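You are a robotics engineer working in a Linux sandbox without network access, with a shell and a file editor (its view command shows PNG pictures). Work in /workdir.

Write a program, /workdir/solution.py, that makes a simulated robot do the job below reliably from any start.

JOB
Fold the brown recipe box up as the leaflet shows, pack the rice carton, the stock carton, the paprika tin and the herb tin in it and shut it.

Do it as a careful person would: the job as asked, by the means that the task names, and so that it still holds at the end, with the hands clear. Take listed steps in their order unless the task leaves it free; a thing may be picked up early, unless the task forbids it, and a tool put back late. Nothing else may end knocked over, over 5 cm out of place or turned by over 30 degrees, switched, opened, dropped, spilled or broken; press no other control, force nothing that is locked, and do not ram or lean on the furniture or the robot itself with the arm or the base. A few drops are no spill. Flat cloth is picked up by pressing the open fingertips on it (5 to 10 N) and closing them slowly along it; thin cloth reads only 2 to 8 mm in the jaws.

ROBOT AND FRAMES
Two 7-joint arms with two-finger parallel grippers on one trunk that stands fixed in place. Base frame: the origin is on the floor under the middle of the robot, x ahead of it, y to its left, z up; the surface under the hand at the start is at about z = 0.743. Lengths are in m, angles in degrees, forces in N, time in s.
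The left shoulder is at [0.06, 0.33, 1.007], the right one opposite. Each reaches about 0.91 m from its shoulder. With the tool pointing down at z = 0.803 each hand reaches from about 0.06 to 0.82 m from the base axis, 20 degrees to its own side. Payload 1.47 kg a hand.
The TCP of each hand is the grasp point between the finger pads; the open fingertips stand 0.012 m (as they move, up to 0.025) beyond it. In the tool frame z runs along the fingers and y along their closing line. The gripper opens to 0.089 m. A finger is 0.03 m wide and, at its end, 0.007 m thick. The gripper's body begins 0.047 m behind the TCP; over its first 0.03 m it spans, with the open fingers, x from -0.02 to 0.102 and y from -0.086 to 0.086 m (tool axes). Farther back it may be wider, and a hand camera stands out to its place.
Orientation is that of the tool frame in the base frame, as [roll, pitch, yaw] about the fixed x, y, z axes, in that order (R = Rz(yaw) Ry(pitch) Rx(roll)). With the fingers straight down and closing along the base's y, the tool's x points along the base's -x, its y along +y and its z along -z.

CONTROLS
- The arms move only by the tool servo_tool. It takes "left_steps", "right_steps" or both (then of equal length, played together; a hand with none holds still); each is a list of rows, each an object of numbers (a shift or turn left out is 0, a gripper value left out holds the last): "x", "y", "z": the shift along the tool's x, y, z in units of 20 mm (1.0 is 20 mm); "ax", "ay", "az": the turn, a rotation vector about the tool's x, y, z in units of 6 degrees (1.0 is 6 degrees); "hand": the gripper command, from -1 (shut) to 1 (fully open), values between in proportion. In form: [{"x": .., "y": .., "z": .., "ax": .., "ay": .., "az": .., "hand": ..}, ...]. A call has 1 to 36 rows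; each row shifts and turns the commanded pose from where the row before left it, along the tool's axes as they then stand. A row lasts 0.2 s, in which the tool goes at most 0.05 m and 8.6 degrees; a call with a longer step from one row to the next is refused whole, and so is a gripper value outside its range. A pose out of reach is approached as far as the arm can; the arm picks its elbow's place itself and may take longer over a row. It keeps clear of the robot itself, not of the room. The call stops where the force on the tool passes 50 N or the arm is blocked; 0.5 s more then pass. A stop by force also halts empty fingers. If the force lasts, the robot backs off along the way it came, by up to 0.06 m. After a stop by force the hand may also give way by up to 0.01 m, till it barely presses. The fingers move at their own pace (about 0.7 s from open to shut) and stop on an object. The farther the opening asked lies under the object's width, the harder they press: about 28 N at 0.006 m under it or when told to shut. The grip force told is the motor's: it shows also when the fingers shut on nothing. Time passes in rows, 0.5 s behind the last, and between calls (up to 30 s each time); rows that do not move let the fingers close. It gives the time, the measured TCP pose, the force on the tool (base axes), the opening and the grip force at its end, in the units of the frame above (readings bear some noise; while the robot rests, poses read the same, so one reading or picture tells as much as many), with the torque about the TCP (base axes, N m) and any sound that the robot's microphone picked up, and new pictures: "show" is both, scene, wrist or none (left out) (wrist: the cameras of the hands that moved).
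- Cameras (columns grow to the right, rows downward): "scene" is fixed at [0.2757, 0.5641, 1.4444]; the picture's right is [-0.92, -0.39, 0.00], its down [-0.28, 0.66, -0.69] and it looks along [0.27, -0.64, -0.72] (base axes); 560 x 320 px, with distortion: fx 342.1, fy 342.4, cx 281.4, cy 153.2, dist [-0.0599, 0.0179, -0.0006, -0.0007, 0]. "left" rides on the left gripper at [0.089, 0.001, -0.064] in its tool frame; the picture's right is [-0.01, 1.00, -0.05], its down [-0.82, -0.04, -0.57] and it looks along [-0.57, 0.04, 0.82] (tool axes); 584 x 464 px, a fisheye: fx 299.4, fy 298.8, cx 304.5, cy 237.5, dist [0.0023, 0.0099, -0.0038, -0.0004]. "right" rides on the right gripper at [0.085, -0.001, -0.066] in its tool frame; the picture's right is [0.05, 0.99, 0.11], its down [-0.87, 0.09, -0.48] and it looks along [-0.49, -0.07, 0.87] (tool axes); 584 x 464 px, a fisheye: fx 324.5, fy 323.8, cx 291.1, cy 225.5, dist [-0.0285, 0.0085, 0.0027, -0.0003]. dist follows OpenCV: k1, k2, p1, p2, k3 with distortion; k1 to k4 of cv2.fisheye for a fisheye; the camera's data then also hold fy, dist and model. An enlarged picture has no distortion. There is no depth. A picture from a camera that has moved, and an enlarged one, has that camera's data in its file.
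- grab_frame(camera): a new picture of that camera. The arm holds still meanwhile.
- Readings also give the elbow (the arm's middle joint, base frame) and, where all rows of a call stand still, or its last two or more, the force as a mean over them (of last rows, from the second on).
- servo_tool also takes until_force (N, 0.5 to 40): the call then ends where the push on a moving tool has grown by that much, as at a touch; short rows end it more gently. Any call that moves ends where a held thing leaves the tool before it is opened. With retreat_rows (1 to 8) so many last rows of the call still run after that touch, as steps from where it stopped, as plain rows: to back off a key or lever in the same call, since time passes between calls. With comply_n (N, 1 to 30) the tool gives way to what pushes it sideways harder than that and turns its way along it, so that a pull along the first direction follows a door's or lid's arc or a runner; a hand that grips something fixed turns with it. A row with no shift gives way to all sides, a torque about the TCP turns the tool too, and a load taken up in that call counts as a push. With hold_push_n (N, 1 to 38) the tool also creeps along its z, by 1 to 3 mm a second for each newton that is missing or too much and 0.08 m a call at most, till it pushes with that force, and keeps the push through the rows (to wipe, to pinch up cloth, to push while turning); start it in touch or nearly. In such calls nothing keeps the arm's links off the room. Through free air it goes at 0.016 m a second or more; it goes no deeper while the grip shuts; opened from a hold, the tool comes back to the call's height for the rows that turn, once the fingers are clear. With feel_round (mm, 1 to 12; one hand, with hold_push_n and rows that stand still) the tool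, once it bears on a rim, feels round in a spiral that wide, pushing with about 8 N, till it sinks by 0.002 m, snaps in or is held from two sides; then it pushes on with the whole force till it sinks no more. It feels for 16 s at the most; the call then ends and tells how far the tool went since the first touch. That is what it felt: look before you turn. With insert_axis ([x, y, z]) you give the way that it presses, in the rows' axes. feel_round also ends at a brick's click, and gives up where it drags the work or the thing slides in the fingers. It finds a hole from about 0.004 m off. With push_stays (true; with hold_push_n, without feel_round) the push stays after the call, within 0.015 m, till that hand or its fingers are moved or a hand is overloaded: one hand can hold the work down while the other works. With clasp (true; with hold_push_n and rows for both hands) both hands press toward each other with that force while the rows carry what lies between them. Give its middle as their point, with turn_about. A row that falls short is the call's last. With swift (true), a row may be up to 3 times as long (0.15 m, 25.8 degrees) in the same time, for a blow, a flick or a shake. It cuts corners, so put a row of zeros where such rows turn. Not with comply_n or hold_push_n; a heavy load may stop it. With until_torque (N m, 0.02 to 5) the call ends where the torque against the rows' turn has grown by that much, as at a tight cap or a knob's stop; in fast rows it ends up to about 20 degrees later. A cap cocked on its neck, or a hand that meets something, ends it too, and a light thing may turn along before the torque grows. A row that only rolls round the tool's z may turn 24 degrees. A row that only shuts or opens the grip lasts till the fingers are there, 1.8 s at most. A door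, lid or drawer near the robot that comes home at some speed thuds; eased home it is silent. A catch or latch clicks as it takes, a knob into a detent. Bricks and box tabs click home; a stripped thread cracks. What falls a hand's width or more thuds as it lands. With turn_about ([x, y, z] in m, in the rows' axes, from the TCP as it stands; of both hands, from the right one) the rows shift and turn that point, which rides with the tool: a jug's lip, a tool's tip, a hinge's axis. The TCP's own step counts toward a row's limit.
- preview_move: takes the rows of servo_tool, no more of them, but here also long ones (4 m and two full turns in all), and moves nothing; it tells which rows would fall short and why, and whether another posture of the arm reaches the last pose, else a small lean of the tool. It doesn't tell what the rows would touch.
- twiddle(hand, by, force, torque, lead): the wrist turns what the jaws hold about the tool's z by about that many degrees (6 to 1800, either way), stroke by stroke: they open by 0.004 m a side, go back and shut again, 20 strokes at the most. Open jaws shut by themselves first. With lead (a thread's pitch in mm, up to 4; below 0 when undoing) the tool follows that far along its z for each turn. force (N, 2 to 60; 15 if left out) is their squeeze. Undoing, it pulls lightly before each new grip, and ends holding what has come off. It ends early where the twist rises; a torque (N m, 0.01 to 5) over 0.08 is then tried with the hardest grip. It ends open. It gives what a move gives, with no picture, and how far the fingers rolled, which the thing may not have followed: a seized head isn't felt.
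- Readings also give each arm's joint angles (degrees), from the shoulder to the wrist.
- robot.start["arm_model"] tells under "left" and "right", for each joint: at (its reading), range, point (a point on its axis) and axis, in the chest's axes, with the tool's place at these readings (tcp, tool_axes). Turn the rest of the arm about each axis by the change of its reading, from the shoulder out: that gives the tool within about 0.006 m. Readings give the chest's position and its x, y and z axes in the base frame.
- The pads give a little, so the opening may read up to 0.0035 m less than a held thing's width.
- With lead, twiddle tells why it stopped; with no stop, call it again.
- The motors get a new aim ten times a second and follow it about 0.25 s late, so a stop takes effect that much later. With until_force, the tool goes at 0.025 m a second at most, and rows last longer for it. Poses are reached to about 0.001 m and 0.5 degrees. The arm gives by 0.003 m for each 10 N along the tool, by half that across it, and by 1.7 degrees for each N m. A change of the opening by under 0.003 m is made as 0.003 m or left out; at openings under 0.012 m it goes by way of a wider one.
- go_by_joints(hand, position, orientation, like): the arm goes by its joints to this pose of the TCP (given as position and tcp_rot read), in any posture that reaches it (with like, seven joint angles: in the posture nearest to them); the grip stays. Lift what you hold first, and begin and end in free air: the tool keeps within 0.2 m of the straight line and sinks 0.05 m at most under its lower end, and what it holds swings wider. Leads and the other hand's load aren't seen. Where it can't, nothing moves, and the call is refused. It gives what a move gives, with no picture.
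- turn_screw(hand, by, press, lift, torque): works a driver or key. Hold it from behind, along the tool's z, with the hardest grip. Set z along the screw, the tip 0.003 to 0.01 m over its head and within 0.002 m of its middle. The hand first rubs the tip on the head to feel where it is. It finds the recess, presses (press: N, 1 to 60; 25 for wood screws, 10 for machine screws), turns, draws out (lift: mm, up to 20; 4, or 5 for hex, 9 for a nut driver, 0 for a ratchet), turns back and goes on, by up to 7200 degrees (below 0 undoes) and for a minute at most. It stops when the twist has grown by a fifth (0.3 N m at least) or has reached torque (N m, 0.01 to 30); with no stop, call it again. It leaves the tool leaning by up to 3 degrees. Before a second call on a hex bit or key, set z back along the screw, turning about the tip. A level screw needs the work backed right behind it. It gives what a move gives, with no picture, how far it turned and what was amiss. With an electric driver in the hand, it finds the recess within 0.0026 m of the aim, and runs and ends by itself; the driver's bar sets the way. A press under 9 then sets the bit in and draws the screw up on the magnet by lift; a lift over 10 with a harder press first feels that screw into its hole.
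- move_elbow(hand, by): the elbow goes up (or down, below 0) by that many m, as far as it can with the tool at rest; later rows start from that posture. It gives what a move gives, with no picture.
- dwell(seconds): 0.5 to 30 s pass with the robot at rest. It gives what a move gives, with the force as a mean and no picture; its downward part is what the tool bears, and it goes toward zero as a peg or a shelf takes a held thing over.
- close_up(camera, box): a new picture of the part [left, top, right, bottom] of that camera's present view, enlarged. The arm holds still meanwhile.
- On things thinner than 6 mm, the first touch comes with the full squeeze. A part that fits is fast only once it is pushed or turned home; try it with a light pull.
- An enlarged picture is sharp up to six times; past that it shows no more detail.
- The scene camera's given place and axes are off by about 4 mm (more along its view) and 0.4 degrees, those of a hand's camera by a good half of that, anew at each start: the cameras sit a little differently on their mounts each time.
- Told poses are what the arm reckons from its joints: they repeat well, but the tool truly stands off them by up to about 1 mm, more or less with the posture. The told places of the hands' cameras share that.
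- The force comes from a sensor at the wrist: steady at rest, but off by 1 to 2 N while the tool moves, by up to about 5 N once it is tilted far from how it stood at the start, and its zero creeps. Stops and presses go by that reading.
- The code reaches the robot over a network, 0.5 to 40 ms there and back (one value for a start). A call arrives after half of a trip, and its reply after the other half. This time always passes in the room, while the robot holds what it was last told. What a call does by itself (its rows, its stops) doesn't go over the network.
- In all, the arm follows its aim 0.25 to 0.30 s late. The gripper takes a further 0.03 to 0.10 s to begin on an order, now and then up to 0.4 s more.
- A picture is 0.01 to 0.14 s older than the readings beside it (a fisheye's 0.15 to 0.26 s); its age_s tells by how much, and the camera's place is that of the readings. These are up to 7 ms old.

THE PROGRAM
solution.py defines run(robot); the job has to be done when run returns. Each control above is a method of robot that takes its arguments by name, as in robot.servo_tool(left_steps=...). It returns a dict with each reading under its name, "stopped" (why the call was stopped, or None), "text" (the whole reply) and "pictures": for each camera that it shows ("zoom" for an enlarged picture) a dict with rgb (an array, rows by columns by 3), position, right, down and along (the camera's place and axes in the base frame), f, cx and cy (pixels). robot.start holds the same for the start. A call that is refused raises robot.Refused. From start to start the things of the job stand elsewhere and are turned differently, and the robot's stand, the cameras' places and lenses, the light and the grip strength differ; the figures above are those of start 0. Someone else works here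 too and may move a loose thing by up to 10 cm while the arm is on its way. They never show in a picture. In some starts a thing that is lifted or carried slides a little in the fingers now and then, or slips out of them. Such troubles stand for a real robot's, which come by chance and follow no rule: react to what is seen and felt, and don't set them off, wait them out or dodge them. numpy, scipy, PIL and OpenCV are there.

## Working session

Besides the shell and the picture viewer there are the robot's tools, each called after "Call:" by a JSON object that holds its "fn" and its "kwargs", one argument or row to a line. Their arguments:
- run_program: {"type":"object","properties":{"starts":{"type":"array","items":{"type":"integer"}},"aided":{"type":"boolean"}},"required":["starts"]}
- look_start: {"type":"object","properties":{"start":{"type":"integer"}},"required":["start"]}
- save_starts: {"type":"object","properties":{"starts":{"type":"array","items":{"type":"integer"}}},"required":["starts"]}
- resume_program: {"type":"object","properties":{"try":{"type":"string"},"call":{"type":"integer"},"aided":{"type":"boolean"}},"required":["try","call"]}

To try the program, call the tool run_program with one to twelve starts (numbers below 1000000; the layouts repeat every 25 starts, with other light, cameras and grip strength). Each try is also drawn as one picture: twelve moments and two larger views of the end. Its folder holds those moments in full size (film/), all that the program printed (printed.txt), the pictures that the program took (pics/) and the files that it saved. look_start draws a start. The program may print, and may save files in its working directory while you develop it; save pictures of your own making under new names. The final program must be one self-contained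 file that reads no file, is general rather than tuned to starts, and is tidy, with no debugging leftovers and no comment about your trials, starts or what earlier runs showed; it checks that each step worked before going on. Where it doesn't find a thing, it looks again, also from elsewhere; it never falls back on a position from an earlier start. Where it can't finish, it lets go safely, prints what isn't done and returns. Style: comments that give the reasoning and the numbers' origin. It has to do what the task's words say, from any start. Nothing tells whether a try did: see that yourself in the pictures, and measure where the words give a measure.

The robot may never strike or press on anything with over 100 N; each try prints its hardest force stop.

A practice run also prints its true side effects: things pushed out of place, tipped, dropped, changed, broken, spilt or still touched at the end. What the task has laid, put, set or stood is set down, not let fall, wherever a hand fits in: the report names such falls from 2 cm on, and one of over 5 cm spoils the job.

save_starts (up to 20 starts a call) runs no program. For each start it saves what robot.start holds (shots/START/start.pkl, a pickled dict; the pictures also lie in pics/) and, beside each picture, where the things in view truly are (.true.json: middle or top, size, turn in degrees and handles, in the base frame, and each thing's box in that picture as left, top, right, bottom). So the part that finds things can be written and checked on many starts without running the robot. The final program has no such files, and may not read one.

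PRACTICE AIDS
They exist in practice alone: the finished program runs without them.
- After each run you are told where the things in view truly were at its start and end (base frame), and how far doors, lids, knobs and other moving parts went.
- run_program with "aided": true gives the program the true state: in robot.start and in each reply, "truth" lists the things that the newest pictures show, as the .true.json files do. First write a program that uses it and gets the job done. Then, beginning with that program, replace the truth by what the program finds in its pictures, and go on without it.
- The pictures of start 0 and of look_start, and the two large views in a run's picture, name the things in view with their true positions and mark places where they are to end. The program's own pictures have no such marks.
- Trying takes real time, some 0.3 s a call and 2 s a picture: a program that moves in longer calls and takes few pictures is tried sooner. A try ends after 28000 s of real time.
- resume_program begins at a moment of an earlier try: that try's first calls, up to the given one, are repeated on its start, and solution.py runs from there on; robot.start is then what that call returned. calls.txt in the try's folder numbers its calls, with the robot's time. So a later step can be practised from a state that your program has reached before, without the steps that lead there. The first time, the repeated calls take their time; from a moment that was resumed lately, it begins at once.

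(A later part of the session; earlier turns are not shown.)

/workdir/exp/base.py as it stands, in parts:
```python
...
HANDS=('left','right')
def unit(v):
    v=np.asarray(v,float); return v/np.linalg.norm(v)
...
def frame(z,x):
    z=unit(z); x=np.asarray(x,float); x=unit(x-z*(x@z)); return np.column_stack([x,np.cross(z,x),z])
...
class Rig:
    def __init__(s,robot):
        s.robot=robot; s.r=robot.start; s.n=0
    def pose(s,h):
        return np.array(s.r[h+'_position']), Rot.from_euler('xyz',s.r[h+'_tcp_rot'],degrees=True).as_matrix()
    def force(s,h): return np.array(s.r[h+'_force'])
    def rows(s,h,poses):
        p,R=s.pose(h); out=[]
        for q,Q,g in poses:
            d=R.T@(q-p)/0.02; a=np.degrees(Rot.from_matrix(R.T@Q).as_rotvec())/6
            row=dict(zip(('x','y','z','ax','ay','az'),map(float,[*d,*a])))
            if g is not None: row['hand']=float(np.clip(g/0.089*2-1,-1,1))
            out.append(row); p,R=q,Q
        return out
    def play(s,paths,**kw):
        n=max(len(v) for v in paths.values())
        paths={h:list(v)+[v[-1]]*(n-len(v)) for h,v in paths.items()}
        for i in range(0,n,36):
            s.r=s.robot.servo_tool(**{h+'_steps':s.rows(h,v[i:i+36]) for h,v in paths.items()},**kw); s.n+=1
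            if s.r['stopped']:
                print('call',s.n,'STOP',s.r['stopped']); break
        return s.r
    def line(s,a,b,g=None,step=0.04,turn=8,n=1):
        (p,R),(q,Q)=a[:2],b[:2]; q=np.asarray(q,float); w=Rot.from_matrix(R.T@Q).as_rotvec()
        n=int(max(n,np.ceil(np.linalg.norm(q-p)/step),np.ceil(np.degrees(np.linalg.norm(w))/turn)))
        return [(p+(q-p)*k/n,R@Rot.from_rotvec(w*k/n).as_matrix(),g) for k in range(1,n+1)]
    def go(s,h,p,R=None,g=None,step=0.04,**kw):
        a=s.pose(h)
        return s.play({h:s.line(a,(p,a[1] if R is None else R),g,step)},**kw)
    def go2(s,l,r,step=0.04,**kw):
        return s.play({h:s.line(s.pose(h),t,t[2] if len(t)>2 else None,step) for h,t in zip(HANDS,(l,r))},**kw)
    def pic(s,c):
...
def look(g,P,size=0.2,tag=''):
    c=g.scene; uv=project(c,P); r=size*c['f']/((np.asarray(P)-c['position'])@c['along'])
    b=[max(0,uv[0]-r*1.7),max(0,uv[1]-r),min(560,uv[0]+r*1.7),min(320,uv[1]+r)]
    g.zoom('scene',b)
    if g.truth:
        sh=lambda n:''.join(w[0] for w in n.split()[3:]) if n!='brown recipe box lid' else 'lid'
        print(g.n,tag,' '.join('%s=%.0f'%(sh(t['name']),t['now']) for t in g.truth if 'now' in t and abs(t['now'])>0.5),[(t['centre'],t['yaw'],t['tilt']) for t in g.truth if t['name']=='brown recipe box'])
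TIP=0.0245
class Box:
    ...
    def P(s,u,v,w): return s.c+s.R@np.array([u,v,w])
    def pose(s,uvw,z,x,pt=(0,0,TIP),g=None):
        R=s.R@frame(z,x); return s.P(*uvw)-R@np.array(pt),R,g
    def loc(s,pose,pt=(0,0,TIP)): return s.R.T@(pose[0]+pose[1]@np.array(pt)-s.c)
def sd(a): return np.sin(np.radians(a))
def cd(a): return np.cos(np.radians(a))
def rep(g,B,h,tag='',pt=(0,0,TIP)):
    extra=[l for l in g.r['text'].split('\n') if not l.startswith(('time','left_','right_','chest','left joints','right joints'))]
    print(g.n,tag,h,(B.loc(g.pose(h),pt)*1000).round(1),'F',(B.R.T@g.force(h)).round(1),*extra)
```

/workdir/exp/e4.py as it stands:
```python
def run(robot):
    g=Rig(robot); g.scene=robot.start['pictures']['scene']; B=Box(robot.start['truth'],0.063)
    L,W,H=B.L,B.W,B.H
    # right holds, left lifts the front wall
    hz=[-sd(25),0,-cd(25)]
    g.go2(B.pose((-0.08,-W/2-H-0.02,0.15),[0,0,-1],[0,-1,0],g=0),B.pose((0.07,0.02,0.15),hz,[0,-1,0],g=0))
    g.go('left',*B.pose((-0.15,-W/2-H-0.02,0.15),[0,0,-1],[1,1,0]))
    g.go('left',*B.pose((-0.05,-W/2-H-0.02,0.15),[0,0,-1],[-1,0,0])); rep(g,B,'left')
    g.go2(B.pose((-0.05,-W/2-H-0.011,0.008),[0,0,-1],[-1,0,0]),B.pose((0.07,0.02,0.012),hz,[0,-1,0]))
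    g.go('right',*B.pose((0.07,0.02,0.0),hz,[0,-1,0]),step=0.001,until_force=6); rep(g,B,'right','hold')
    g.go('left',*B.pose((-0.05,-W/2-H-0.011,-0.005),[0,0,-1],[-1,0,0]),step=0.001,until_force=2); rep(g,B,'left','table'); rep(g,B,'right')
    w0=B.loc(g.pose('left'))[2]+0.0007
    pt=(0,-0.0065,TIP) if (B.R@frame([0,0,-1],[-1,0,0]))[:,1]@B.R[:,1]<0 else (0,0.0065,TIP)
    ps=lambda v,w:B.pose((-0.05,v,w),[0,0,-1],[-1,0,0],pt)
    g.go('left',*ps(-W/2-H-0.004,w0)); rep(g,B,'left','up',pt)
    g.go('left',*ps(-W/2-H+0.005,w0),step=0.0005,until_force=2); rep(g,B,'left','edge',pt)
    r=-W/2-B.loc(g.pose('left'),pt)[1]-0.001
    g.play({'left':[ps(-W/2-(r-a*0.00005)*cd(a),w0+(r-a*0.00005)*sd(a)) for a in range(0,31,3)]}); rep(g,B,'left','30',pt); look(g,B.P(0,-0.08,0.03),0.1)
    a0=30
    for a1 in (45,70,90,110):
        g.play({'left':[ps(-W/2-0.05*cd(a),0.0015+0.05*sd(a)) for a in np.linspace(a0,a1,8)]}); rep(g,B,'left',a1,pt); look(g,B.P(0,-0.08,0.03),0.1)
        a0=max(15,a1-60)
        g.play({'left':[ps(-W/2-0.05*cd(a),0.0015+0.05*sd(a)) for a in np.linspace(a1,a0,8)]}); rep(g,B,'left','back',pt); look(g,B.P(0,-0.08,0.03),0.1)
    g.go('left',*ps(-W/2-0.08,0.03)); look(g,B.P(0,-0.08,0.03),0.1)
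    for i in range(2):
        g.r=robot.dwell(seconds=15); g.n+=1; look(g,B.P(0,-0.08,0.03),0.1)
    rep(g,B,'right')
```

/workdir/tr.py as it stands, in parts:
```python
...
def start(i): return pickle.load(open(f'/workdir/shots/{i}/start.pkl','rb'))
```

Call:
{"fn": "run_program", "kwargs": {
  "starts": [24],
  "aided": true
}}

```text
start 24: the program ran to its end; ended at 74 s after 32 calls; force stops 0; side effects: gift box is still touched; picture: runs/007_start24/film.png
truly, at the start (base frame, m): brown recipe box middle [0.54, -0.01, 0.74], turned -92.0 degrees; rice carton middle [0.478, 0.331, 0.754], turned -102.0 degrees; brown recipe box inside top [0.544, -0.01, 0.742], turned -92.0 degrees; stock carton middle [0.523, -0.268, 0.751], turned -84.0 degrees; paprika tin middle [0.677, 0.293, 0.753], turned -62.0 degrees; herb tin middle [0.773, -0.233, 0.753], turned -84.0 degrees; brown recipe box right front ear middle [0.437, -0.138, 0.74], turned to -0.0 degrees (shut 90.0, open 0.0); brown recipe box right outer wall middle [0.536, -0.146, 0.74], turned to 0.0 degrees (shut 90.0, open 0.0); brown recipe box right wall top middle [0.534, -0.181, 0.74], turned to 0.0 degrees (shut 90.0, open 0.0); brown recipe box front wall middle [0.44, -0.006, 0.74], turned to 0.0 degrees (shut 90.0, open 0.0); brown recipe box right inner wall middle [0.533, -0.215, 0.74], turned to 0.0 degrees (shut 90.0, open 0.0); brown recipe box right back ear middle [0.634, -0.144, 0.74], turned to 0.0 degrees (shut 90.0, open 0.0); brown recipe box left front ear middle [0.445, 0.125, 0.74], turned to -0.0 degrees (shut 90.0, open 0.0); brown recipe box back wall middle [0.64, -0.013, 0.74], turned to -0.0 degrees (shut 90.0, open 0.0); brown recipe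 box left inner wall middle [0.546, 0.196, 0.74], turned to 0.0 degrees (shut 90.0, open 0.0); brown recipe box left wall top middle [0.545, 0.161, 0.74], turned to 0.0 degrees (shut 90.0, open 0.0)
truly, at the end (base frame, m): brown recipe box middle [0.542, -0.009, 0.74], turned -92.0 degrees; rice carton middle [0.478, 0.331, 0.754], turned -102.0 degrees; brown recipe box inside top [0.546, -0.01, 0.742], turned -92.0 degrees; stock carton middle [0.523, -0.268, 0.751], turned -84.0 degrees; paprika tin middle [0.677, 0.293, 0.753], turned -62.0 degrees; herb tin middle [0.773, -0.233, 0.753], turned -84.0 degrees; brown recipe box right outer wall middle [0.537, -0.145, 0.74], turned to 0.0 degrees (shut 90.0, open 0.0); brown recipe box front wall middle [0.442, -0.006, 0.74], turned to -0.0 degrees (shut 90.0, open 0.0); brown recipe box right wall top middle [0.536, -0.18, 0.74], turned to -0.0 degrees (shut 90.0, open 0.0); brown recipe box right back ear middle [0.636, -0.144, 0.74], turned to 0.0 degrees (shut 90.0, open 0.0); brown recipe box left front ear middle [0.448, 0.125, 0.74], turned to 0.0 degrees (shut 90.0, open 0.0); brown recipe box back wall middle [0.642, -0.013, 0.74], turned to -0.0 degrees (shut 90.0, open 0.0); brown recipe box right inner wall middle [0.535, -0.215, 0.74], turned to 0.0 degrees (shut 90.0, open 0.0); brown recipe box right front ear middle [0.439, -0.137, 0.74], turned to 0.0 degrees (shut 90.0, open 0.0); brown recipe box left outer wall middle [0.546, 0.127, 0.74], turned to -0.0 degrees (shut 90.0, open 0.0); brown recipe box right lid wing middle [0.738, -0.133, 0.74], turned to 0.0 degrees (shut 90.0, open 0.0)
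truly, parts that move: brown recipe box right front ear turns from 90 (shut) to 0 (open) degrees: -0 at the start, -0 to -0 on the way, 0 at the end; brown recipe box right outer wall turns from 90 (shut) to 0 (open) degrees: 0 at the start, 0 to 0 on the way, 0 at the end; brown recipe box right wall top turns from 90 (shut) to 0 (open) degrees: 0 at the start, 0 to 0 on the way, -0 at the end; brown recipe box front wall turns from 90 (shut) to 0 (open) degrees: 0 at the start, 0 to 0 on the way, -0 at the end; brown recipe box right inner wall turns from 90 (shut) to 0 (open) degrees: 0 at the start, 0 to 0 on the way, 0 at the end; brown recipe box right back ear turns from 90 (shut) to 0 (open) degrees: 0 at the start, 0 to 0 on the way, 0 at the end; brown recipe box left front ear turns from 90 (shut) to 0 (open) degrees: -0 at the start, -0 to -0 on the way, 0 at the end; brown recipe box back wall turns from 90 (shut) to 0 (open) degrees: -0 at the start, -0 to -0 on the way, -0 at the end
3  left [ -49.4 -151.4  150.4] F [-0.1 -0.2 -0.1]
call 5 STOP stopped in row 12 (right hand): the force on the tool changed by as much as was asked; the commanded pose now lies on the row's line, as far along as the tool got
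5 hold right [69.3 20.6  4.9] F [ 0.3 -0.1  0.9] stopped in row 12 (right hand): the force on the tool changed by as much as was asked; the commanded pose now lies on the row's line, as far along as the tool got
call 6 STOP stopped in row 10 (left hand): the force on the tool changed by as much as was asked; the commanded pose now lies on the row's line, as far along as the tool got
6 table left [ -49.6 -141.8   -0.1] F [-0.1 -0.   0.1] stopped in row 10 (left hand): the force on the tool changed by as much as was asked; the commanded pose now lies on the row's line, as far along as the tool got
6  right [69.4 20.5  5. ] F [-0.1  0.2  0.3] stopped in row 10 (left hand): the force on the tool changed by as much as was asked; the commanded pose now lies on the row's line, as far along as the tool got
7 up left [ -50.3 -136.8    1. ] F [ 0.  -0.1  0.2]
call 8 STOP stopped in row 13 (left hand): the force on the tool changed by as much as was asked; the commanded pose now lies on the row's line, as far along as the tool got
8 edge left [ -49.9 -131.5    1.1] F [-0.1 -0.3  0.1] stopped in row 13 (left hand): the force on the tool changed by as much as was asked; the commanded pose now lies on the row's line, as far along as the tool got
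9 30 left [ -50.5 -121.    30.3] F [-0.1 -0.1 -0.1]
10   [([0.542, -0.009, 0.74], -92.0, 0)]
11 45 left [ -49.7 -103.5   36.6] F [-0.1 -0.   0. ]
12   [([0.542, -0.009, 0.74], -92.0, 0)]
13 back left [ -50.2 -117.2   14.7] F [-0.1  0.1  0. ]
14   [([0.542, -0.009, 0.74], -92.0, 0)]
15 70 left [-49.9 -85.6  48.8] F [-0.2 -0.   0.2]
16   [([0.542, -0.009, 0.74], -92.0, 0)]
17 back left [ -50.  -117.5   14.5] F [-0.   0.2  0.1]
18   [([0.542, -0.009, 0.74], -92.0, 0)]
19 90 left [-50.  -67.7  51.3] F [0.4 0.2 0.3]
20   [([0.542, -0.009, 0.74], -92.0, 0)]
21 back left [ -50.3 -112.4   26.3] F [0. 0. 0.]
22   [([0.542, -0.009, 0.74], -92.0, 0)]
23 110 left [-49.8 -51.1  49.1] F [0. 0. 0.]
24   [([0.542, -0.009, 0.74], -92.0, 0)]
25 back left [ -49.4 -101.    39.6] F [0.  0.  0.2]
26   [([0.542, -0.009, 0.74], -92.0, 0)]
28   [([0.542, -0.009, 0.74], -92.0, 0)]
30   [([0.542, -0.009, 0.74], -92.0, 0)]
32   [([0.542, -0.009, 0.74], -92.0, 0)]
32  right [69.3 20.7  5. ] F [-0.   0.1  0.1]
```

```bash
cd /workdir && python3 - <<'E'
s=open('exp/base.py').read()
s=s.replace("s.robot=robot; s.r=robot.start; s.n=0","s.robot=robot; s.r=robot.start; s.n=0; s.cmd={h:s.pose(h) for h in HANDS}")
s=s.replace("p,R=s.pose(h); out=[]","p,R=s.cmd[h]; out=[]")
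s=s.replace("""            if s.r['stopped']:
                print('call',s.n,'STOP',s.r['stopped']); break""","""            for h,v in paths.items():
                s.cmd[h]=v[i:i+36][-1][:2]
                if s.r['stopped'] or h+' hand out of reach' in s.r['text']: s.cmd[h]=s.pose(h)
            if 'out of reach' in s.r['text']: print('call',s.n,[l for l in s.r['text'].split('\\n') if 'out of reach' in l])
            if s.r['stopped']:
                if 'as was asked' not in s.r['stopped']: print('call',s.n,'STOP',s.r['stopped'])
                break""")
s=s.replace("a=s.pose(h)\n","a=s.cmd[h]\n").replace("s.line(s.pose(h),t","s.line(s.cmd[h],t")
s=s.replace("'left joints','right joints')","'left joints','right joints','stopped')")
open('exp/base.py','w').write(s)
s=open('exp/e4.py').read()
s=s.replace("rep(g,B,'right','hold')","rep(g,B,'right','hold')\n    g.go('right',g.cmd['right'][0]-[0,0,0.004]); rep(g,B,'right','hold')\n    g.go('right',g.cmd['right'][0]); rep(g,B,'right','hold')")
s=s.replace("    r=-W/2-B.loc(g.pose('left'),pt)[1]-0.001\n","    r=-W/2-B.loc(g.pose('left'),pt)[1]-0.001\n    g.go('left',*ps(-W/2-r,w0)); rep(g,B,'left','pre',pt)\n")
s=s.replace("w0=B.loc(g.pose('left'))[2]+0.0007","w0=B.loc(g.pose('left'))[2]+0.0003")
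open('exp/e4.py','w').write(s)
E
cat exp/base.py exp/e4.py > solution.py
```

```text
(no output)
```

Call:
{"fn": "run_program", "kwargs": {
  "starts": [24],
  "aided": true
}}

```text
start 24: the program ran to its end; ended at 76 s after 35 calls; force stops 0; side effects: gift box is still touched; picture: runs/008_start24/film.png
truly, at the start (base frame, m): brown recipe box middle [0.54, -0.01, 0.74], turned -92.0 degrees; rice carton middle [0.478, 0.331, 0.754], turned -102.0 degrees; brown recipe box inside top [0.544, -0.01, 0.742], turned -92.0 degrees; stock carton middle [0.523, -0.268, 0.751], turned -84.0 degrees; paprika tin middle [0.677, 0.293, 0.753], turned -62.0 degrees; herb tin middle [0.773, -0.233, 0.753], turned -84.0 degrees; brown recipe box right front ear middle [0.437, -0.138, 0.74], turned to -0.0 degrees (shut 90.0, open 0.0); brown recipe box right outer wall middle [0.536, -0.146, 0.74], turned to 0.0 degrees (shut 90.0, open 0.0); brown recipe box right wall top middle [0.534, -0.181, 0.74], turned to 0.0 degrees (shut 90.0, open 0.0); brown recipe box front wall middle [0.44, -0.006, 0.74], turned to 0.0 degrees (shut 90.0, open 0.0); brown recipe box right inner wall middle [0.533, -0.215, 0.74], turned to 0.0 degrees (shut 90.0, open 0.0); brown recipe box right back ear middle [0.634, -0.144, 0.74], turned to 0.0 degrees (shut 90.0, open 0.0); brown recipe box left front ear middle [0.445, 0.125, 0.74], turned to -0.0 degrees (shut 90.0, open 0.0); brown recipe box back wall middle [0.64, -0.013, 0.74], turned to -0.0 degrees (shut 90.0, open 0.0); brown recipe box left inner wall middle [0.546, 0.196, 0.74], turned to 0.0 degrees (shut 90.0, open 0.0); brown recipe box left wall top middle [0.545, 0.161, 0.74],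 turned to 0.0 degrees (shut 90.0, open 0.0)
truly, at the end (base frame, m): brown recipe box middle [0.542, -0.009, 0.74], turned -92.0 degrees; rice carton middle [0.478, 0.331, 0.754], turned -102.0 degrees; brown recipe box inside top [0.547, -0.01, 0.742], turned -92.0 degrees; stock carton middle [0.523, -0.268, 0.751], turned -84.0 degrees; paprika tin middle [0.677, 0.293, 0.753], turned -62.0 degrees; herb tin middle [0.773, -0.233, 0.753], turned -84.0 degrees; brown recipe box right outer wall middle [0.537, -0.145, 0.74], turned to -0.0 degrees (shut 90.0, open 0.0); brown recipe box front wall middle [0.443, -0.005, 0.74], turned to 0.0 degrees (shut 90.0, open 0.0); brown recipe box right wall top middle [0.536, -0.18, 0.74], turned to -0.0 degrees (shut 90.0, open 0.0); brown recipe box right back ear middle [0.636, -0.145, 0.74], turned to 0.0 degrees (shut 90.0, open 0.0); brown recipe box left front ear middle [0.449, 0.126, 0.74], turned to -0.0 degrees (shut 90.0, open 0.0); brown recipe box back wall middle [0.643, -0.014, 0.74], turned to -0.0 degrees (shut 90.0, open 0.0); brown recipe box right inner wall middle [0.534, -0.215, 0.74], turned to 0.0 degrees (shut 90.0, open 0.0); brown recipe box right front ear middle [0.438, -0.137, 0.74], turned to -0.0 degrees (shut 90.0, open 0.0); brown recipe box right lid wing middle [0.738, -0.134, 0.74], turned to 0.0 degrees (shut 90.0, open 0.0); brown recipe box left outer wall middle [0.548, 0.126, 0.74], turned to 0.0 degrees (shut 90.0, open 0.0)
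truly, parts that move: brown recipe box right front ear turns from 90 (shut) to 0 (open) degrees: -0 at the start, -0 to -0 on the way, -0 at the end; brown recipe box right outer wall turns from 90 (shut) to 0 (open) degrees: 0 at the start, 0 to 0 on the way, -0 at the end; brown recipe box right wall top turns from 90 (shut) to 0 (open) degrees: 0 at the start, 0 to 0 on the way, -0 at the end; brown recipe box front wall turns from 90 (shut) to 0 (open) degrees: 0 at the start, 0 to 0 on the way, 0 at the end; brown recipe box right inner wall turns from 90 (shut) to 0 (open) degrees: 0 at the start, 0 to 0 on the way, 0 at the end; brown recipe box right back ear turns from 90 (shut) to 0 (open) degrees: 0 at the start, 0 to 0 on the way, 0 at the end; brown recipe box left front ear turns from 90 (shut) to 0 (open) degrees: -0 at the start, -0 to -0 on the way, -0 at the end; brown recipe box back wall turns from 90 (shut) to 0 (open) degrees: -0 at the start, -0 to -0 on the way, -0 at the end
3  left [ -49.7 -152.3  150.1] F [ 0.  -0.2 -0.1]
5 hold right [70.3 20.4  4.9] F [ 0.3 -0.2  0.4]
6 hold right [70.  20.8  4. ] F [ 1.6 -2.3  6.4]
7 hold right [70.  20.8  4. ] F [ 1.5 -2.3  6.4]
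8 table left [ -50.4 -143.3   -0.1] F [ 0.1 -0.3  0.1]
8  right [70.  20.9  4.5] F [ 0.1 -0.3  1.3]
9 up left [ -49.5 -135.6   -0. ] F [ 0.1 -0.1  0.1]
10 edge left [ -49.6 -130.3    0.2] F [ 0.  -0.1  0. ]
11 pre left [ -50.4 -129.7    0.1] F [-0.2 -0.3  0. ]
12 30 left [ -50.  -120.4   30.2] F [-0.1  0.1 -0.1]
13   [([0.542, -0.01, 0.74], -92.0, 0)]
14 45 left [ -50.  -103.9   36.5] F [ 0.  -0.2 -0.2]
15   [([0.542, -0.01, 0.74], -92.0, 0)]
16 back left [ -50.5 -117.2   14.4] F [-0.   0.2  0.1]
17   [([0.542, -0.01, 0.74], -92.0, 0)]
18 70 left [-50.2 -85.4  48.4] F [ 0.   0.  -0.1]
19   [([0.542, -0.009, 0.74], -92.0, 0)]
20 back left [ -50.3 -117.3   14.3] F [0.1 0.  0. ]
21   [([0.542, -0.009, 0.74], -92.0, 0)]
22 90 left [-50.3 -68.6  51.6] F [-0.   0.1  0. ]
23   [([0.542, -0.009, 0.74], -92.0, 0)]
24 back left [ -50.1 -112.9   26.5] F [-0.2  0.1  0. ]
25   [([0.542, -0.009, 0.74], -92.0, 0)]
26 110 left [-49.7 -52.2  48.5] F [-0.1 -0.   0.1]
27   [([0.542, -0.009, 0.74], -92.0, 0)]
28 back left [ -50.6 -101.7   39.8] F [-0.   0.1  0. ]
29   [([0.542, -0.009, 0.74], -92.0, 0)]
31   [([0.542, -0.009, 0.74], -92.0, 0)]
33   [([0.542, -0.009, 0.74], -92.0, 0)]
35   [([0.542, -0.009, 0.74], -92.0, 0)]
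35  right [70.2 21.2  5. ] F [-0.   0.1  0.3]
```

```bash
cd /workdir && python3 - <<'E'
s=open('exp/base.py').read()
s=s.replace("        n=max(len(v) for v in paths.values())\n","        n=max(len(v) for v in paths.values())\n        paths={h:paths.get(h,[(*s.cmd[h],None)]) for h in HANDS}\n")
open('exp/base.py','w').write(s)
s=open('exp/e4.py').read()
s=s.replace("[0,0,0.004]","[0,0,0.008]")
s=s.replace("rep(g,B,'left','back',pt); ","").replace("    a0=30\n","    a0=30; rep(g,B,'right')\n")
open('exp/e4.py','w').write(s)
E
cat exp/base.py exp/e4.py > solution.py
```

```text
(no output)
```

Call:
{"fn": "run_program", "kwargs": {
  "starts": [24],
  "aided": true
}}

```text
start 24: the program ran to its end; ended at 76 s after 35 calls; force stops 0; side effects: gift box is still touched; picture: runs/009_start24/film.png
truly, at the start (base frame, m): brown recipe box middle [0.54, -0.01, 0.74], turned -92.0 degrees; rice carton middle [0.478, 0.331, 0.754], turned -102.0 degrees; brown recipe box inside top [0.544, -0.01, 0.742], turned -92.0 degrees; stock carton middle [0.523, -0.268, 0.751], turned -84.0 degrees; paprika tin middle [0.677, 0.293, 0.753], turned -62.0 degrees; herb tin middle [0.773, -0.233, 0.753], turned -84.0 degrees; brown recipe box right front ear middle [0.437, -0.138, 0.74], turned to -0.0 degrees (shut 90.0, open 0.0); brown recipe box right outer wall middle [0.536, -0.146, 0.74], turned to 0.0 degrees (shut 90.0, open 0.0); brown recipe box right wall top middle [0.534, -0.181, 0.74], turned to 0.0 degrees (shut 90.0, open 0.0); brown recipe box front wall middle [0.44, -0.006, 0.74], turned to 0.0 degrees (shut 90.0, open 0.0); brown recipe box right inner wall middle [0.533, -0.215, 0.74], turned to 0.0 degrees (shut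 90.0, open 0.0); brown recipe box right back ear middle [0.634, -0.144, 0.74], turned to 0.0 degrees (shut 90.0, open 0.0); brown recipe box left front ear middle [0.445, 0.125, 0.74], turned to -0.0 degrees (shut 90.0, open 0.0); brown recipe box back wall middle [0.64, -0.013, 0.74], turned to -0.0 degrees (shut 90.0, open 0.0); brown recipe box left inner wall middle [0.546, 0.196, 0.74], turned to 0.0 degrees (shut 90.0, open 0.0); brown recipe box left wall top middle [0.545, 0.161, 0.74], turned to 0.0 degrees (shut 90.0, open 0.0)
truly, at the end (base frame, m): brown recipe box middle [0.541, -0.009, 0.74], turned -92.0 degrees; rice carton middle [0.478, 0.331, 0.754], turned -102.0 degrees; brown recipe box inside top [0.545, -0.01, 0.742], turned -92.0 degrees; stock carton middle [0.523, -0.268, 0.751], turned -84.0 degrees; paprika tin middle [0.677, 0.293, 0.753], turned -62.0 degrees; herb tin middle [0.773, -0.233, 0.753], turned -84.0 degrees; brown recipe box right outer wall middle [0.537, -0.145, 0.74], turned to 0.0 degrees (shut 90.0, open 0.0); brown recipe box front wall middle [0.441, -0.007, 0.74], turned to 0.0 degrees (shut 90.0, open 0.0); brown recipe box right wall top middle [0.536, -0.18, 0.74], turned to -0.0 degrees (shut 90.0, open 0.0); brown recipe box right back ear middle [0.636, -0.144, 0.74], turned to 0.0 degrees (shut 90.0, open 0.0); brown recipe box left front ear middle [0.446, 0.125, 0.74], turned to -0.0 degrees (shut 90.0, open 0.0); brown recipe box back wall middle [0.641, -0.012, 0.74], turned to -0.0 degrees (shut 90.0, open 0.0); brown recipe box right inner wall middle [0.535, -0.215, 0.74], turned to -0.0 degrees (shut 90.0, open 0.0); brown recipe box right front ear middle [0.438, -0.138, 0.74], turned to -0.0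 degrees (shut 90.0, open 0.0); brown recipe box left outer wall middle [0.545, 0.127, 0.74], turned to 0.0 degrees (shut 90.0, open 0.0); brown recipe box right lid wing middle [0.737, -0.132, 0.74], turned to 0.0 degrees (shut 90.0, open 0.0)
truly, parts that move: brown recipe box right front ear turns from 90 (shut) to 0 (open) degrees: -0 at the start, -0 to -0 on the way, -0 at the end; brown recipe box right outer wall turns from 90 (shut) to 0 (open) degrees: 0 at the start, 0 to 0 on the way, 0 at the end; brown recipe box right wall top turns from 90 (shut) to 0 (open) degrees: 0 at the start, 0 to 0 on the way, -0 at the end; brown recipe box front wall turns from 90 (shut) to 0 (open) degrees: 0 at the start, 0 to 0 on the way, 0 at the end; brown recipe box right inner wall turns from 90 (shut) to 0 (open) degrees: 0 at the start, 0 to 0 on the way, -0 at the end; brown recipe box right back ear turns from 90 (shut) to 0 (open) degrees: 0 at the start, 0 to 0 on the way, 0 at the end; brown recipe box left front ear turns from 90 (shut) to 0 (open) degrees: -0 at the start, -0 to -0 on the way, -0 at the end; brown recipe box back wall turns from 90 (shut) to 0 (open) degrees: -0 at the start, -0 to -0 on the way, -0 at the end
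3  left [ -49.7 -151.8  149.7] F [ 0.  -0.1  0. ]
5 hold right [69.7 20.2  4.8] F [ 0.1 -0.2  1.1]
6 hold right [69.1 20.9  3.4] F [ 2.1 -4.4 13.6]
7 hold right [69.1 21.   3.4] F [ 2.3 -4.1 13.4]
8 table left [ -50.6 -143.     4.5] F [0.1 0.  0.1]
8  right [69.4 20.9  4.5] F [ 0.6 -0.9  2.6]
9 up left [ -49.5 -136.3    4.8] F [-0.1 -0.   0. ]
10 edge left [ -49.9 -126.9    5.1] F [-0.1 -0.2  0. ]
11 pre left [ -49.1 -125.6    5. ] F [ 0.  -0.2  0. ]
12 30 left [ -49.1 -116.9   32.6] F [ 0.  -0.2 -0.1]
13   [([0.541, -0.009, 0.74], -92.0, 0)]
13  right [69.4 20.9  4.5] F [ 0.5 -0.6  2.5]
14 45 left [ -49.8 -103.9   36.6] F [-0.2 -0.4  0. ]
15   [([0.541, -0.009, 0.74], -92.0, 0)]
17   [([0.541, -0.009, 0.74], -92.0, 0)]
18 70 left [-49.5 -85.7  48.8] F [ 0.1  0.  -0.2]
19   [([0.541, -0.009, 0.74], -92.0, 0)]
21   [([0.541, -0.009, 0.74], -92.0, 0)]
22 90 left [-50.8 -68.2  51.5] F [ 0.1 -0.1 -0.1]
23   [([0.541, -0.009, 0.74], -92.0, 0)]
25   [([0.541, -0.009, 0.74], -92.0, 0)]
26 110 left [-50.1 -51.7  48.5] F [ 0.1 -0.2 -0.3]
27   [([0.541, -0.009, 0.74], -92.0, 0)]
29   [([0.541, -0.009, 0.74], -92.0, 0)]
31   [([0.541, -0.009, 0.74], -92.0, 0)]
33   [([0.541, -0.009, 0.74], -92.0, 0)]
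35   [([0.541, -0.009, 0.74], -92.0, 0)]
35  right [69.4 21.   4.5] F [ 0.1 -0.5  2.8]
```

```bash
cd /workdir && cat >> exp/base.py <<'E'
def press(g,h,d,F,k=2500,maxstep=0.002,n=12):
    d=unit(d); f0=0
    for i in range(n):
        f=-g.force(h)@d
        if abs(f-F)<0.2*F+0.3: break
        g.go(h,g.cmd[h][0]+d*np.clip((F-f)/k,-maxstep,maxstep))
    return f
E
cat > exp/e4.py <<'E'
def run(robot):
    g=Rig(robot); g.scene=robot.start['pictures']['scene']; B=Box(robot.start['truth'],0.063)
    L,W,H=B.L,B.W,B.H
    hz=[-sd(25),0,-cd(25)]
    g.go2(B.pose((-0.08,-W/2-H-0.02,0.15),[0,0,-1],[0,-1,0],g=0),B.pose((0.07,0.02,0.15),hz,[0,-1,0],g=0))
    g.go('left',*B.pose((-0.15,-W/2-H-0.02,0.15),[0,0,-1],[1,1,0]))
    U=-0.03
    g.go('left',*B.pose((U,-W/2-H-0.02,0.15),[0,0,-1],[-1,0,0]))
    g.go2(B.pose((U,-W/2-H-0.011,0.001),[0,0,-1],[-1,0,0]),B.pose((0.0,0.02,0.005),hz,[0,-1,0]),step=0.02)
    press(g,'right',[0,0,-1],15,maxstep=0.005); rep(g,B,'right','hold')
    press(g,'left',[0,0,-1],2); rep(g,B,'left','table')
    w0=B.loc(g.pose('left'))[2]+0.0006
    pt=(0,-0.0065,TIP) if (B.R@frame([0,0,-1],[-1,0,0]))[:,1]@B.R[:,1]<0 else (0,0.0065,TIP)
    ps=lambda v,w:B.pose((U,v,w),[0,0,-1],[-1,0,0],pt)
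    g.go('left',*ps(-W/2-H-0.001,w0)); rep(g,B,'left','up',pt)
    press(g,'left',B.R[:,1],4,k=4000); rep(g,B,'left','edge',pt); rep(g,B,'right')
    r=-W/2-B.loc(g.cmd['left'],pt)[1]; print(r)
    for a0,a1 in ((0,3),(3,8),(8,15),(15,30)):
        g.play({'left':[ps(-W/2-(r-a*0.00003)*cd(a),w0+(r-a*0.00003)*sd(a)) for a in np.linspace(a0,a1,4)[1:]]}); rep(g,B,'left',a1,pt); look(g,B.P(0,-0.08,0.03),0.1)
    a0=30; rep(g,B,'right')
    for a1 in (45,70,90,110):
        g.play({'left':[ps(-W/2-0.05*cd(a),0.0015+0.05*sd(a)) for a in np.linspace(a0,a1,8)]}); rep(g,B,'left',a1,pt); look(g,B.P(0,-0.08,0.03),0.1)
        a0=max(15,a1-70)
        g.play({'left':[ps(-W/2-0.05*cd(a),0.0015+0.05*sd(a)) for a in np.linspace(a1,a0,8)]}); look(g,B.P(0,-0.08,0.03),0.1)
    g.go('left',*ps(-W/2-0.08,0.03)); look(g,B.P(0,-0.08,0.03),0.1)
    g.r=robot.dwell(seconds=15); g.n+=1; look(g,B.P(0,-0.08,0.03),0.1)
    rep(g,B,'right')
E
cat exp/base.py exp/e4.py > solution.py
```

```text
(no output)
```

Call:
{"fn": "run_program", "kwargs": {
  "starts": [24],
  "aided": true
}}

```text
start 24: the program ran to its end; ended at 66 s after 50 calls; force stops 0; side effects: gift box is still touched; picture: runs/010_start24/film.png
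truly, at the start (base frame, m): brown recipe box middle [0.54, -0.01, 0.74], turned -92.0 degrees; rice carton middle [0.478, 0.331, 0.754], turned -102.0 degrees; brown recipe box inside top [0.544, -0.01, 0.742], turned -92.0 degrees; stock carton middle [0.523, -0.268, 0.751], turned -84.0 degrees; paprika tin middle [0.677, 0.293, 0.753], turned -62.0 degrees; herb tin middle [0.773, -0.233, 0.753], turned -84.0 degrees; brown recipe box right front ear middle [0.437, -0.138, 0.74], turned to -0.0 degrees (shut 90.0, open 0.0); brown recipe box right outer wall middle [0.536, -0.146, 0.74], turned to 0.0 degrees (shut 90.0, open 0.0); brown recipe box right wall top middle [0.534, -0.181, 0.74], turned to 0.0 degrees (shut 90.0, open 0.0); brown recipe box front wall middle [0.44, -0.006, 0.74], turned to 0.0 degrees (shut 90.0, open 0.0); brown recipe box right inner wall middle [0.533, -0.215, 0.74], turned to 0.0 degrees (shut 90.0, open 0.0); brown recipe box right back ear middle [0.634, -0.144, 0.74], turned to 0.0 degrees (shut 90.0, open 0.0); brown recipe box left front ear middle [0.445, 0.125, 0.74], turned to -0.0 degrees (shut 90.0, open 0.0); brown recipe box back wall middle [0.64, -0.013, 0.74], turned to -0.0 degrees (shut 90.0, open 0.0); brown recipe box left inner wall middle [0.546, 0.196, 0.74], turned to 0.0 degrees (shut 90.0, open 0.0); brown recipe box left wall top middle [0.545, 0.161, 0.74], turned to 0.0 degrees (shut 90.0, open 0.0)
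truly, at the end (base frame, m): brown recipe box middle [0.542, -0.008, 0.74], turned -92.0 degrees; rice carton middle [0.478, 0.331, 0.754], turned -102.0 degrees; brown recipe box inside top [0.546, -0.008, 0.742], turned -92.0 degrees; stock carton middle [0.523, -0.268, 0.751], turned -84.0 degrees; paprika tin middle [0.677, 0.293, 0.753], turned -62.0 degrees; herb tin middle [0.773, -0.233, 0.753], turned -84.0 degrees; brown recipe box front wall middle [0.442, -0.005, 0.74], turned to 0.0 degrees (shut 90.0, open 0.0); brown recipe box back wall middle [0.642, -0.011, 0.74], turned to 0.0 degrees (shut 90.0, open 0.0); brown recipe box right outer wall middle [0.538, -0.144, 0.74], turned to 0.0 degrees (shut 90.0, open 0.0); brown recipe box left front ear middle [0.447, 0.126, 0.74], turned to 0.0 degrees (shut 90.0, open 0.0); brown recipe box right back ear middle [0.636, -0.143, 0.74], turned to 0.0 degrees (shut 90.0, open 0.0); brown recipe box left outer wall middle [0.546, 0.128, 0.74], turned to 0.0 degrees (shut 90.0, open 0.0); brown recipe box right wall top middle [0.536, -0.179, 0.74], turned to -0.0 degrees (shut 90.0, open 0.0); brown recipe box left back ear middle [0.645, 0.12, 0.74], turned to 0.0 degrees (shut 90.0, open 0.0); brown recipe box right front ear middle [0.439, -0.137, 0.74], turned to 0.0 degrees (shut 90.0, open 0.0); brown recipe box lid middle [0.74, -0.014, 0.74], turned to -0.0 degrees (shut 90.0, open 0.0)
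truly, parts that move: brown recipe box right front ear turns from 90 (shut) to 0 (open) degrees: -0 at the start, -0 to -0 on the way, 0 at the end; brown recipe box right outer wall turns from 90 (shut) to 0 (open) degrees: 0 at the start, 0 to 0 on the way, 0 at the end; brown recipe box right wall top turns from 90 (shut) to 0 (open) degrees: 0 at the start, 0 to 0 on the way, -0 at the end; brown recipe box front wall turns from 90 (shut) to 0 (open) degrees: 0 at the start, 0 to 0 on the way, 0 at the end; brown recipe box right inner wall turns from 90 (shut) to 0 (open) degrees: 0 at the start, 0 to 0 on the way, 0 at the end; brown recipe box right back ear turns from 90 (shut) to 0 (open) degrees: 0 at the start, 0 to 0 on the way, 0 at the end; brown recipe box left front ear turns from 90 (shut) to 0 (open) degrees: -0 at the start, -0 to -0 on the way, 0 at the end; brown recipe box back wall turns from 90 (shut) to 0 (open) degrees: -0 at the start, -0 to -0 on the way, 0 at the end
7 hold right [-0.5 21.3  3.7] F [ 3.4 -4.5 13.7]
10 table left [ -29.7 -143.3    0. ] F [ 0.3 -1.6  2.5]
11 up left [ -30.3 -133.4    0.8] F [0. 0. 0.]
22 edge left [ -29.4 -127.8    2.5] F [-0.4 -2.9  4.7]
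22  right [-0.9 21.8  4. ] F [ 2.5 -3.2 12.8]
0.057460376491498405
23 3 left [ -30.5 -126.7    2.8] F [-0.2 -0.1  0. ]
24   [([0.542, -0.008, 0.74], -92.0, 0)]
25 8 left [ -29.7 -126.     9. ] F [-0.1 -0.2 -0.1]
26   [([0.542, -0.008, 0.74], -92.0, 0)]
27 15 left [ -30.1 -124.3   15.9] F [-0.   0.1 -0.1]
28   [([0.542, -0.008, 0.74], -92.0, 0)]
29 30 left [ -29.9 -117.6   28.8] F [ 0.1 -0.1  0. ]
30   [([0.542, -0.008, 0.74], -92.0, 0)]
30  right [-0.9 21.9  4. ] F [ 2.3 -3.2 12.9]
31 45 left [ -29.7 -104.6   36.9] F [-0.1 -0.1  0.1]
32   [([0.542, -0.008, 0.74], -92.0, 0)]
34   [([0.542, -0.008, 0.74], -92.0, 0)]
35 70 left [-30.  -85.9  48.7] F [-0.1 -0.1 -0.1]
36   [([0.542, -0.008, 0.74], -92.0, 0)]
38   [([0.542, -0.008, 0.74], -92.0, 0)]
39 90 left [-30.1 -69.7  51.4] F [0.1 0.3 0.1]
40   [([0.542, -0.008, 0.74], -92.0, 0)]
42   [([0.542, -0.008, 0.74], -92.0, 0)]
43 110 left [-29.3 -52.3  49.1] F [-0.   0.1  0. ]
44   [([0.542, -0.008, 0.74], -92.0, 0)]
46   [([0.542, -0.008, 0.74], -92.0, 0)]
48   [([0.542, -0.008, 0.74], -92.0, 0)]
50   [([0.542, -0.008, 0.74], -92.0, 0)]
50  right [-1.1 22.2  4. ] F [ 1.7 -2.7 12.6]
```

```bash
cd /workdir && cat > exp/e5.py <<'E'
def run(robot):
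    g=Rig(robot); g.scene=robot.start['pictures']['scene']; B=Box(robot.start['truth'],0.063)
    L,W,H=B.L,B.W,B.H
    hz=[-sd(25),0,-cd(25)]
    g.go2(B.pose((-0.08,-W/2-H-0.02,0.15),[0,0,-1],[0,-1,0],g=0.04),B.pose((0.07,0.02,0.15),hz,[0,-1,0],g=0))
    g.go('left',*B.pose((-0.15,-W/2-H-0.02,0.15),[0,0,-1],[1,1,0]))
    U=-0.04
    g.go('left',*B.pose((U,-W/2-H-0.02,0.15),[0,0,-1],[-1,0,0]))
    z=[0,sd(8),-cd(8)]; x=[-1,0,0]
    pt=(0,-0.02*np.sign(frame(z,x)[1,1]),TIP-0.001)
    ps=lambda v,w:B.pose((U,v,w),z,x,pt)
    g.go2(ps(-W/2-H-0.004,0.002),B.pose((0.03,0.02,0.005),hz,[0,-1,0]),step=0.02)
    press(g,'right',[0,0,-1],15,maxstep=0.005); rep(g,B,'right','hold')
    press(g,'left',[0,0,-1],2); rep(g,B,'left','table',pt)
    w0=B.loc(g.pose('left'),pt)[2]+0.0003
    for d in (-0.001,0.001,0.002,0.003):
        g.go('left',*ps(-W/2-H+d,w0)); rep(g,B,'left',d,pt)
    rep(g,B,'right')
    r=-W/2-B.loc(g.cmd['left'],pt)[1]; print(r)
    for a0,a1 in ((0,3),(3,8),(8,15),(15,30)):
        g.play({'left':[ps(-W/2-(r-a*0.00003)*cd(a),w0+(r-a*0.00003)*sd(a)) for a in np.linspace(a0,a1,4)[1:]]}); rep(g,B,'left',a1,pt); look(g,B.P(0,-0.08,0.03),0.1)
    a0=30; rep(g,B,'right')
    if [t for t in g.truth if t['name'].endswith('front wall')][0]['now']>10:
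      for a1 in (45,70,90,110):
        g.play({'left':[ps(-W/2-0.052*cd(a),0.0015+0.052*sd(a)) for a in np.linspace(a0,a1,8)]}); rep(g,B,'left',a1,pt); look(g,B.P(0,-0.08,0.03),0.1)
        a0=max(15,a1-70)
        g.play({'left':[ps(-W/2-0.052*cd(a),0.0015+0.052*sd(a)) for a in np.linspace(a1,a1-30,8)]});rep(g,B,'left',a1-30,pt); look(g,B.P(0,-0.08,0.03),0.1); a0=a1-30
    g.go('left',g.cmd['left'][0]+[0,0,0.06]); look(g,B.P(0,-0.08,0.03),0.1)
    g.r=robot.dwell(seconds=15); g.n+=1; look(g,B.P(0,-0.08,0.03),0.1)
    g.go('left',g.cmd['left'][0]+[0,0.15,0.06])
    rep(g,B,'right')
    for i in range(4):
        g.go('right',g.cmd['right'][0]+[-0.003,0,0]); rep(g,B,'right','slide')
    look(g,B.P(0,-0.08,0.03),0.1)
E
cat exp/base.py exp/e5.py > solution.py
```

```text
(no output)
```

Call:
{"fn": "run_program", "kwargs": {
  "starts": [24],
  "aided": true
}}

```text
start 24: the program ran to its end; ended at 46 s after 31 calls; force stops 0; side effects: gift box is still touched; picture: runs/011_start24/film.png
truly, at the start (base frame, m): brown recipe box middle [0.54, -0.01, 0.74], turned -92.0 degrees; rice carton middle [0.478, 0.331, 0.754], turned -102.0 degrees; brown recipe box inside top [0.544, -0.01, 0.742], turned -92.0 degrees; stock carton middle [0.523, -0.268, 0.751], turned -84.0 degrees; paprika tin middle [0.677, 0.293, 0.753], turned -62.0 degrees; herb tin middle [0.773, -0.233, 0.753], turned -84.0 degrees; brown recipe box right front ear middle [0.437, -0.138, 0.74], turned to -0.0 degrees (shut 90.0, open 0.0); brown recipe box right outer wall middle [0.536, -0.146, 0.74], turned to 0.0 degrees (shut 90.0, open 0.0); brown recipe box right wall top middle [0.534, -0.181, 0.74], turned to 0.0 degrees (shut 90.0, open 0.0);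 brown recipe box front wall middle [0.44, -0.006, 0.74], turned to 0.0 degrees (shut 90.0, open 0.0); brown recipe box right inner wall middle [0.533, -0.215, 0.74], turned to 0.0 degrees (shut 90.0, open 0.0); brown recipe box right back ear middle [0.634, -0.144, 0.74], turned to 0.0 degrees (shut 90.0, open 0.0); brown recipe box left front ear middle [0.445, 0.125, 0.74], turned to -0.0 degrees (shut 90.0, open 0.0); brown recipe box back wall middle [0.64, -0.013, 0.74], turned to -0.0 degrees (shut 90.0, open 0.0); brown recipe box left inner wall middle [0.546, 0.196, 0.74], turned to 0.0 degrees (shut 90.0, open 0.0); brown recipe box left wall top middle [0.545, 0.161, 0.74], turned to 0.0 degrees (shut 90.0, open 0.0)
truly, at the end (base frame, m): brown recipe box middle [0.535, -0.009, 0.74], turned -92.0 degrees; rice carton middle [0.478, 0.331, 0.754], turned -102.0 degrees; brown recipe box inside top [0.539, -0.009, 0.742], turned -92.0 degrees; stock carton middle [0.521, -0.269, 0.751], turned -83.0 degrees; paprika tin middle [0.677, 0.293, 0.753], turned -62.0 degrees; herb tin middle [0.773, -0.233, 0.753], turned -84.0 degrees; brown recipe box back wall middle [0.636, -0.012, 0.74], turned to 0.0 degrees (shut 90.0, open 0.0); brown recipe box right outer wall middle [0.531, -0.145, 0.74], turned to 0.0 degrees (shut 90.0, open 0.0); brown recipe box right back ear middle [0.63, -0.144, 0.74], turned to 0.0 degrees (shut 90.0, open 0.0); brown recipe box front wall middle [0.436, -0.006, 0.741], turned to 0.9 degrees (shut 90.0, open 0.0); brown recipe box right wall top middle [0.53, -0.18, 0.74], turned to 0.0 degrees (shut 90.0, open 0.0); brown recipe box right front ear middle [0.432, -0.137, 0.741], turned to 0.0 degrees (shut 90.0, open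 0.0); brown recipe box right inner wall middle [0.528, -0.214, 0.74], turned to 0.0 degrees (shut 90.0, open 0.0); brown recipe box left outer wall middle [0.54, 0.127, 0.74], turned to 0.0 degrees (shut 90.0, open 0.0); brown recipe box left front ear middle [0.441, 0.126, 0.741], turned to 0.0 degrees (shut 90.0, open 0.0); brown recipe box lid middle [0.734, -0.016, 0.74], turned to -0.0 degrees (shut 90.0, open 0.0)
truly, parts that move: brown recipe box right front ear turns from 90 (shut) to 0 (open) degrees: -0 at the start, -0 to -0 on the way, 0 at the end; brown recipe box right outer wall turns from 90 (shut) to 0 (open) degrees: 0 at the start, 0 to 0 on the way, 0 at the end; brown recipe box right wall top turns from 90 (shut) to 0 (open) degrees: 0 at the start, 0 to 0 on the way, 0 at the end; brown recipe box front wall turns from 90 (shut) to 0 (open) degrees: 0 at the start, 0 to 1.9 on the way, 0.9 at the end; brown recipe box right inner wall turns from 90 (shut) to 0 (open) degrees: 0 at the start, 0 to 0 on the way, 0 at the end; brown recipe box right back ear turns from 90 (shut) to 0 (open) degrees: 0 at the start, 0 to 0 on the way, 0 at the end; brown recipe box left front ear turns from 90 (shut) to 0 (open) degrees: -0 at the start, -0 to -0 on the way, 0 at the end; brown recipe box back wall turns from 90 (shut) to 0 (open) degrees: -0 at the start, -0 to -0 on the way, 0 at the end
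7 hold right [29.  21.2  3.6] F [ 3.2 -4.6 13.8]
9 table left [ -39.7 -136.3    1.3] F [-0.3 -0.2  2.2]
10 -0.001 left [ -39.9 -133.6    1.4] F [-0.2 -0.3  0.5]
11 0.001 left [ -39.6 -131.3    1.5] F [ 0.1 -0.1  0.1]
12 0.002 left [ -39.9 -131.     1.5] F [ 0.1 -0.7  0. ]
13 0.003 left [ -40.1 -130.3    1.7] F [-1.4 -2.2  0.5]
13  right [28.9 21.9  3.7] F [ 3.8 -4.5 16.2]
0.06000000000000005
14 3 left [ -40.1 -129.8    3.9] F [-1.5 -2.4 -0.7]
15  fw=2 [([0.542, -0.009, 0.74], -92.0, 0)]
16 8 left [ -39.5 -128.1   10. ] F [0. 0. 0.]
17  fw=1 [([0.542, -0.009, 0.74], -92.0, 0)]
18 15 left [ -39.9 -127.1   16.9] F [-0.1 -0.  -0.1]
19  fw=1 [([0.542, -0.009, 0.74], -92.0, 0)]
20 30 left [ -40.5 -119.8   31.4] F [-0.2 -0.1  0. ]
21  fw=1 [([0.542, -0.009, 0.74], -92.0, 0)]
21  right [28.7 22.3  3.7] F [ 2.2 -2.6 13. ]
23  fw=1 [([0.542, -0.009, 0.74], -92.0, 0)]
25  fw=1 [([0.542, -0.009, 0.74], -92.0, 0)]
26  right [28.6 22.4  3.7] F [ 2.  -2.3 12.9]
27 slide right [28.6 22.4  3.8] F [ 0.2  1.7 11.1]
28 slide right [28.9 20.4  4. ] F [ 0.4  3.5 10.8]
29 slide right [29.5 18.   4.1] F [-0.4  3.9  9.7]
30 slide right [29.7 14.5  4. ] F [ 1.2  2.8 10.5]
31  fw=1 [([0.535, -0.009, 0.74], -92.0, 0)]
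```

```bash
cd /workdir && python3 - <<'E'
s=open('exp/e5.py').read()
s=s.replace("g=0.04)","g=0.05)").replace("-0.02*np.sign","-0.025*np.sign").replace("z=[0,sd(8),-cd(8)]","z=[0,sd(6),-cd(6)]").replace("TIP-0.001","TIP-0.002")
s=s.replace("15,maxstep=0.005","28,maxstep=0.008")
s=s.replace("[2]+0.0003","[2]-0.0002")
s=s.replace("for d in (-0.001,0.001,0.002,0.003):","for d in (0.002,0.004,0.005):")
s=s.replace("r=-W/2-B.loc(g.cmd['left'],pt)[1]; print(r)","press(g,'left',B.R[:,1],7); rep(g,B,'left','pre',pt); r=-W/2-B.loc(g.cmd['left'],pt)[1]; print(r)")
s=s.replace("r-a*0.00003","r")
s=s[:s.index("    g.go('left',g.cmd['left'][0]+[0,0.15,0.06])")]
open('exp/e5.py','w').write(s)
E
cat exp/base.py exp/e5.py > solution.py
```

```text
(no output)
```

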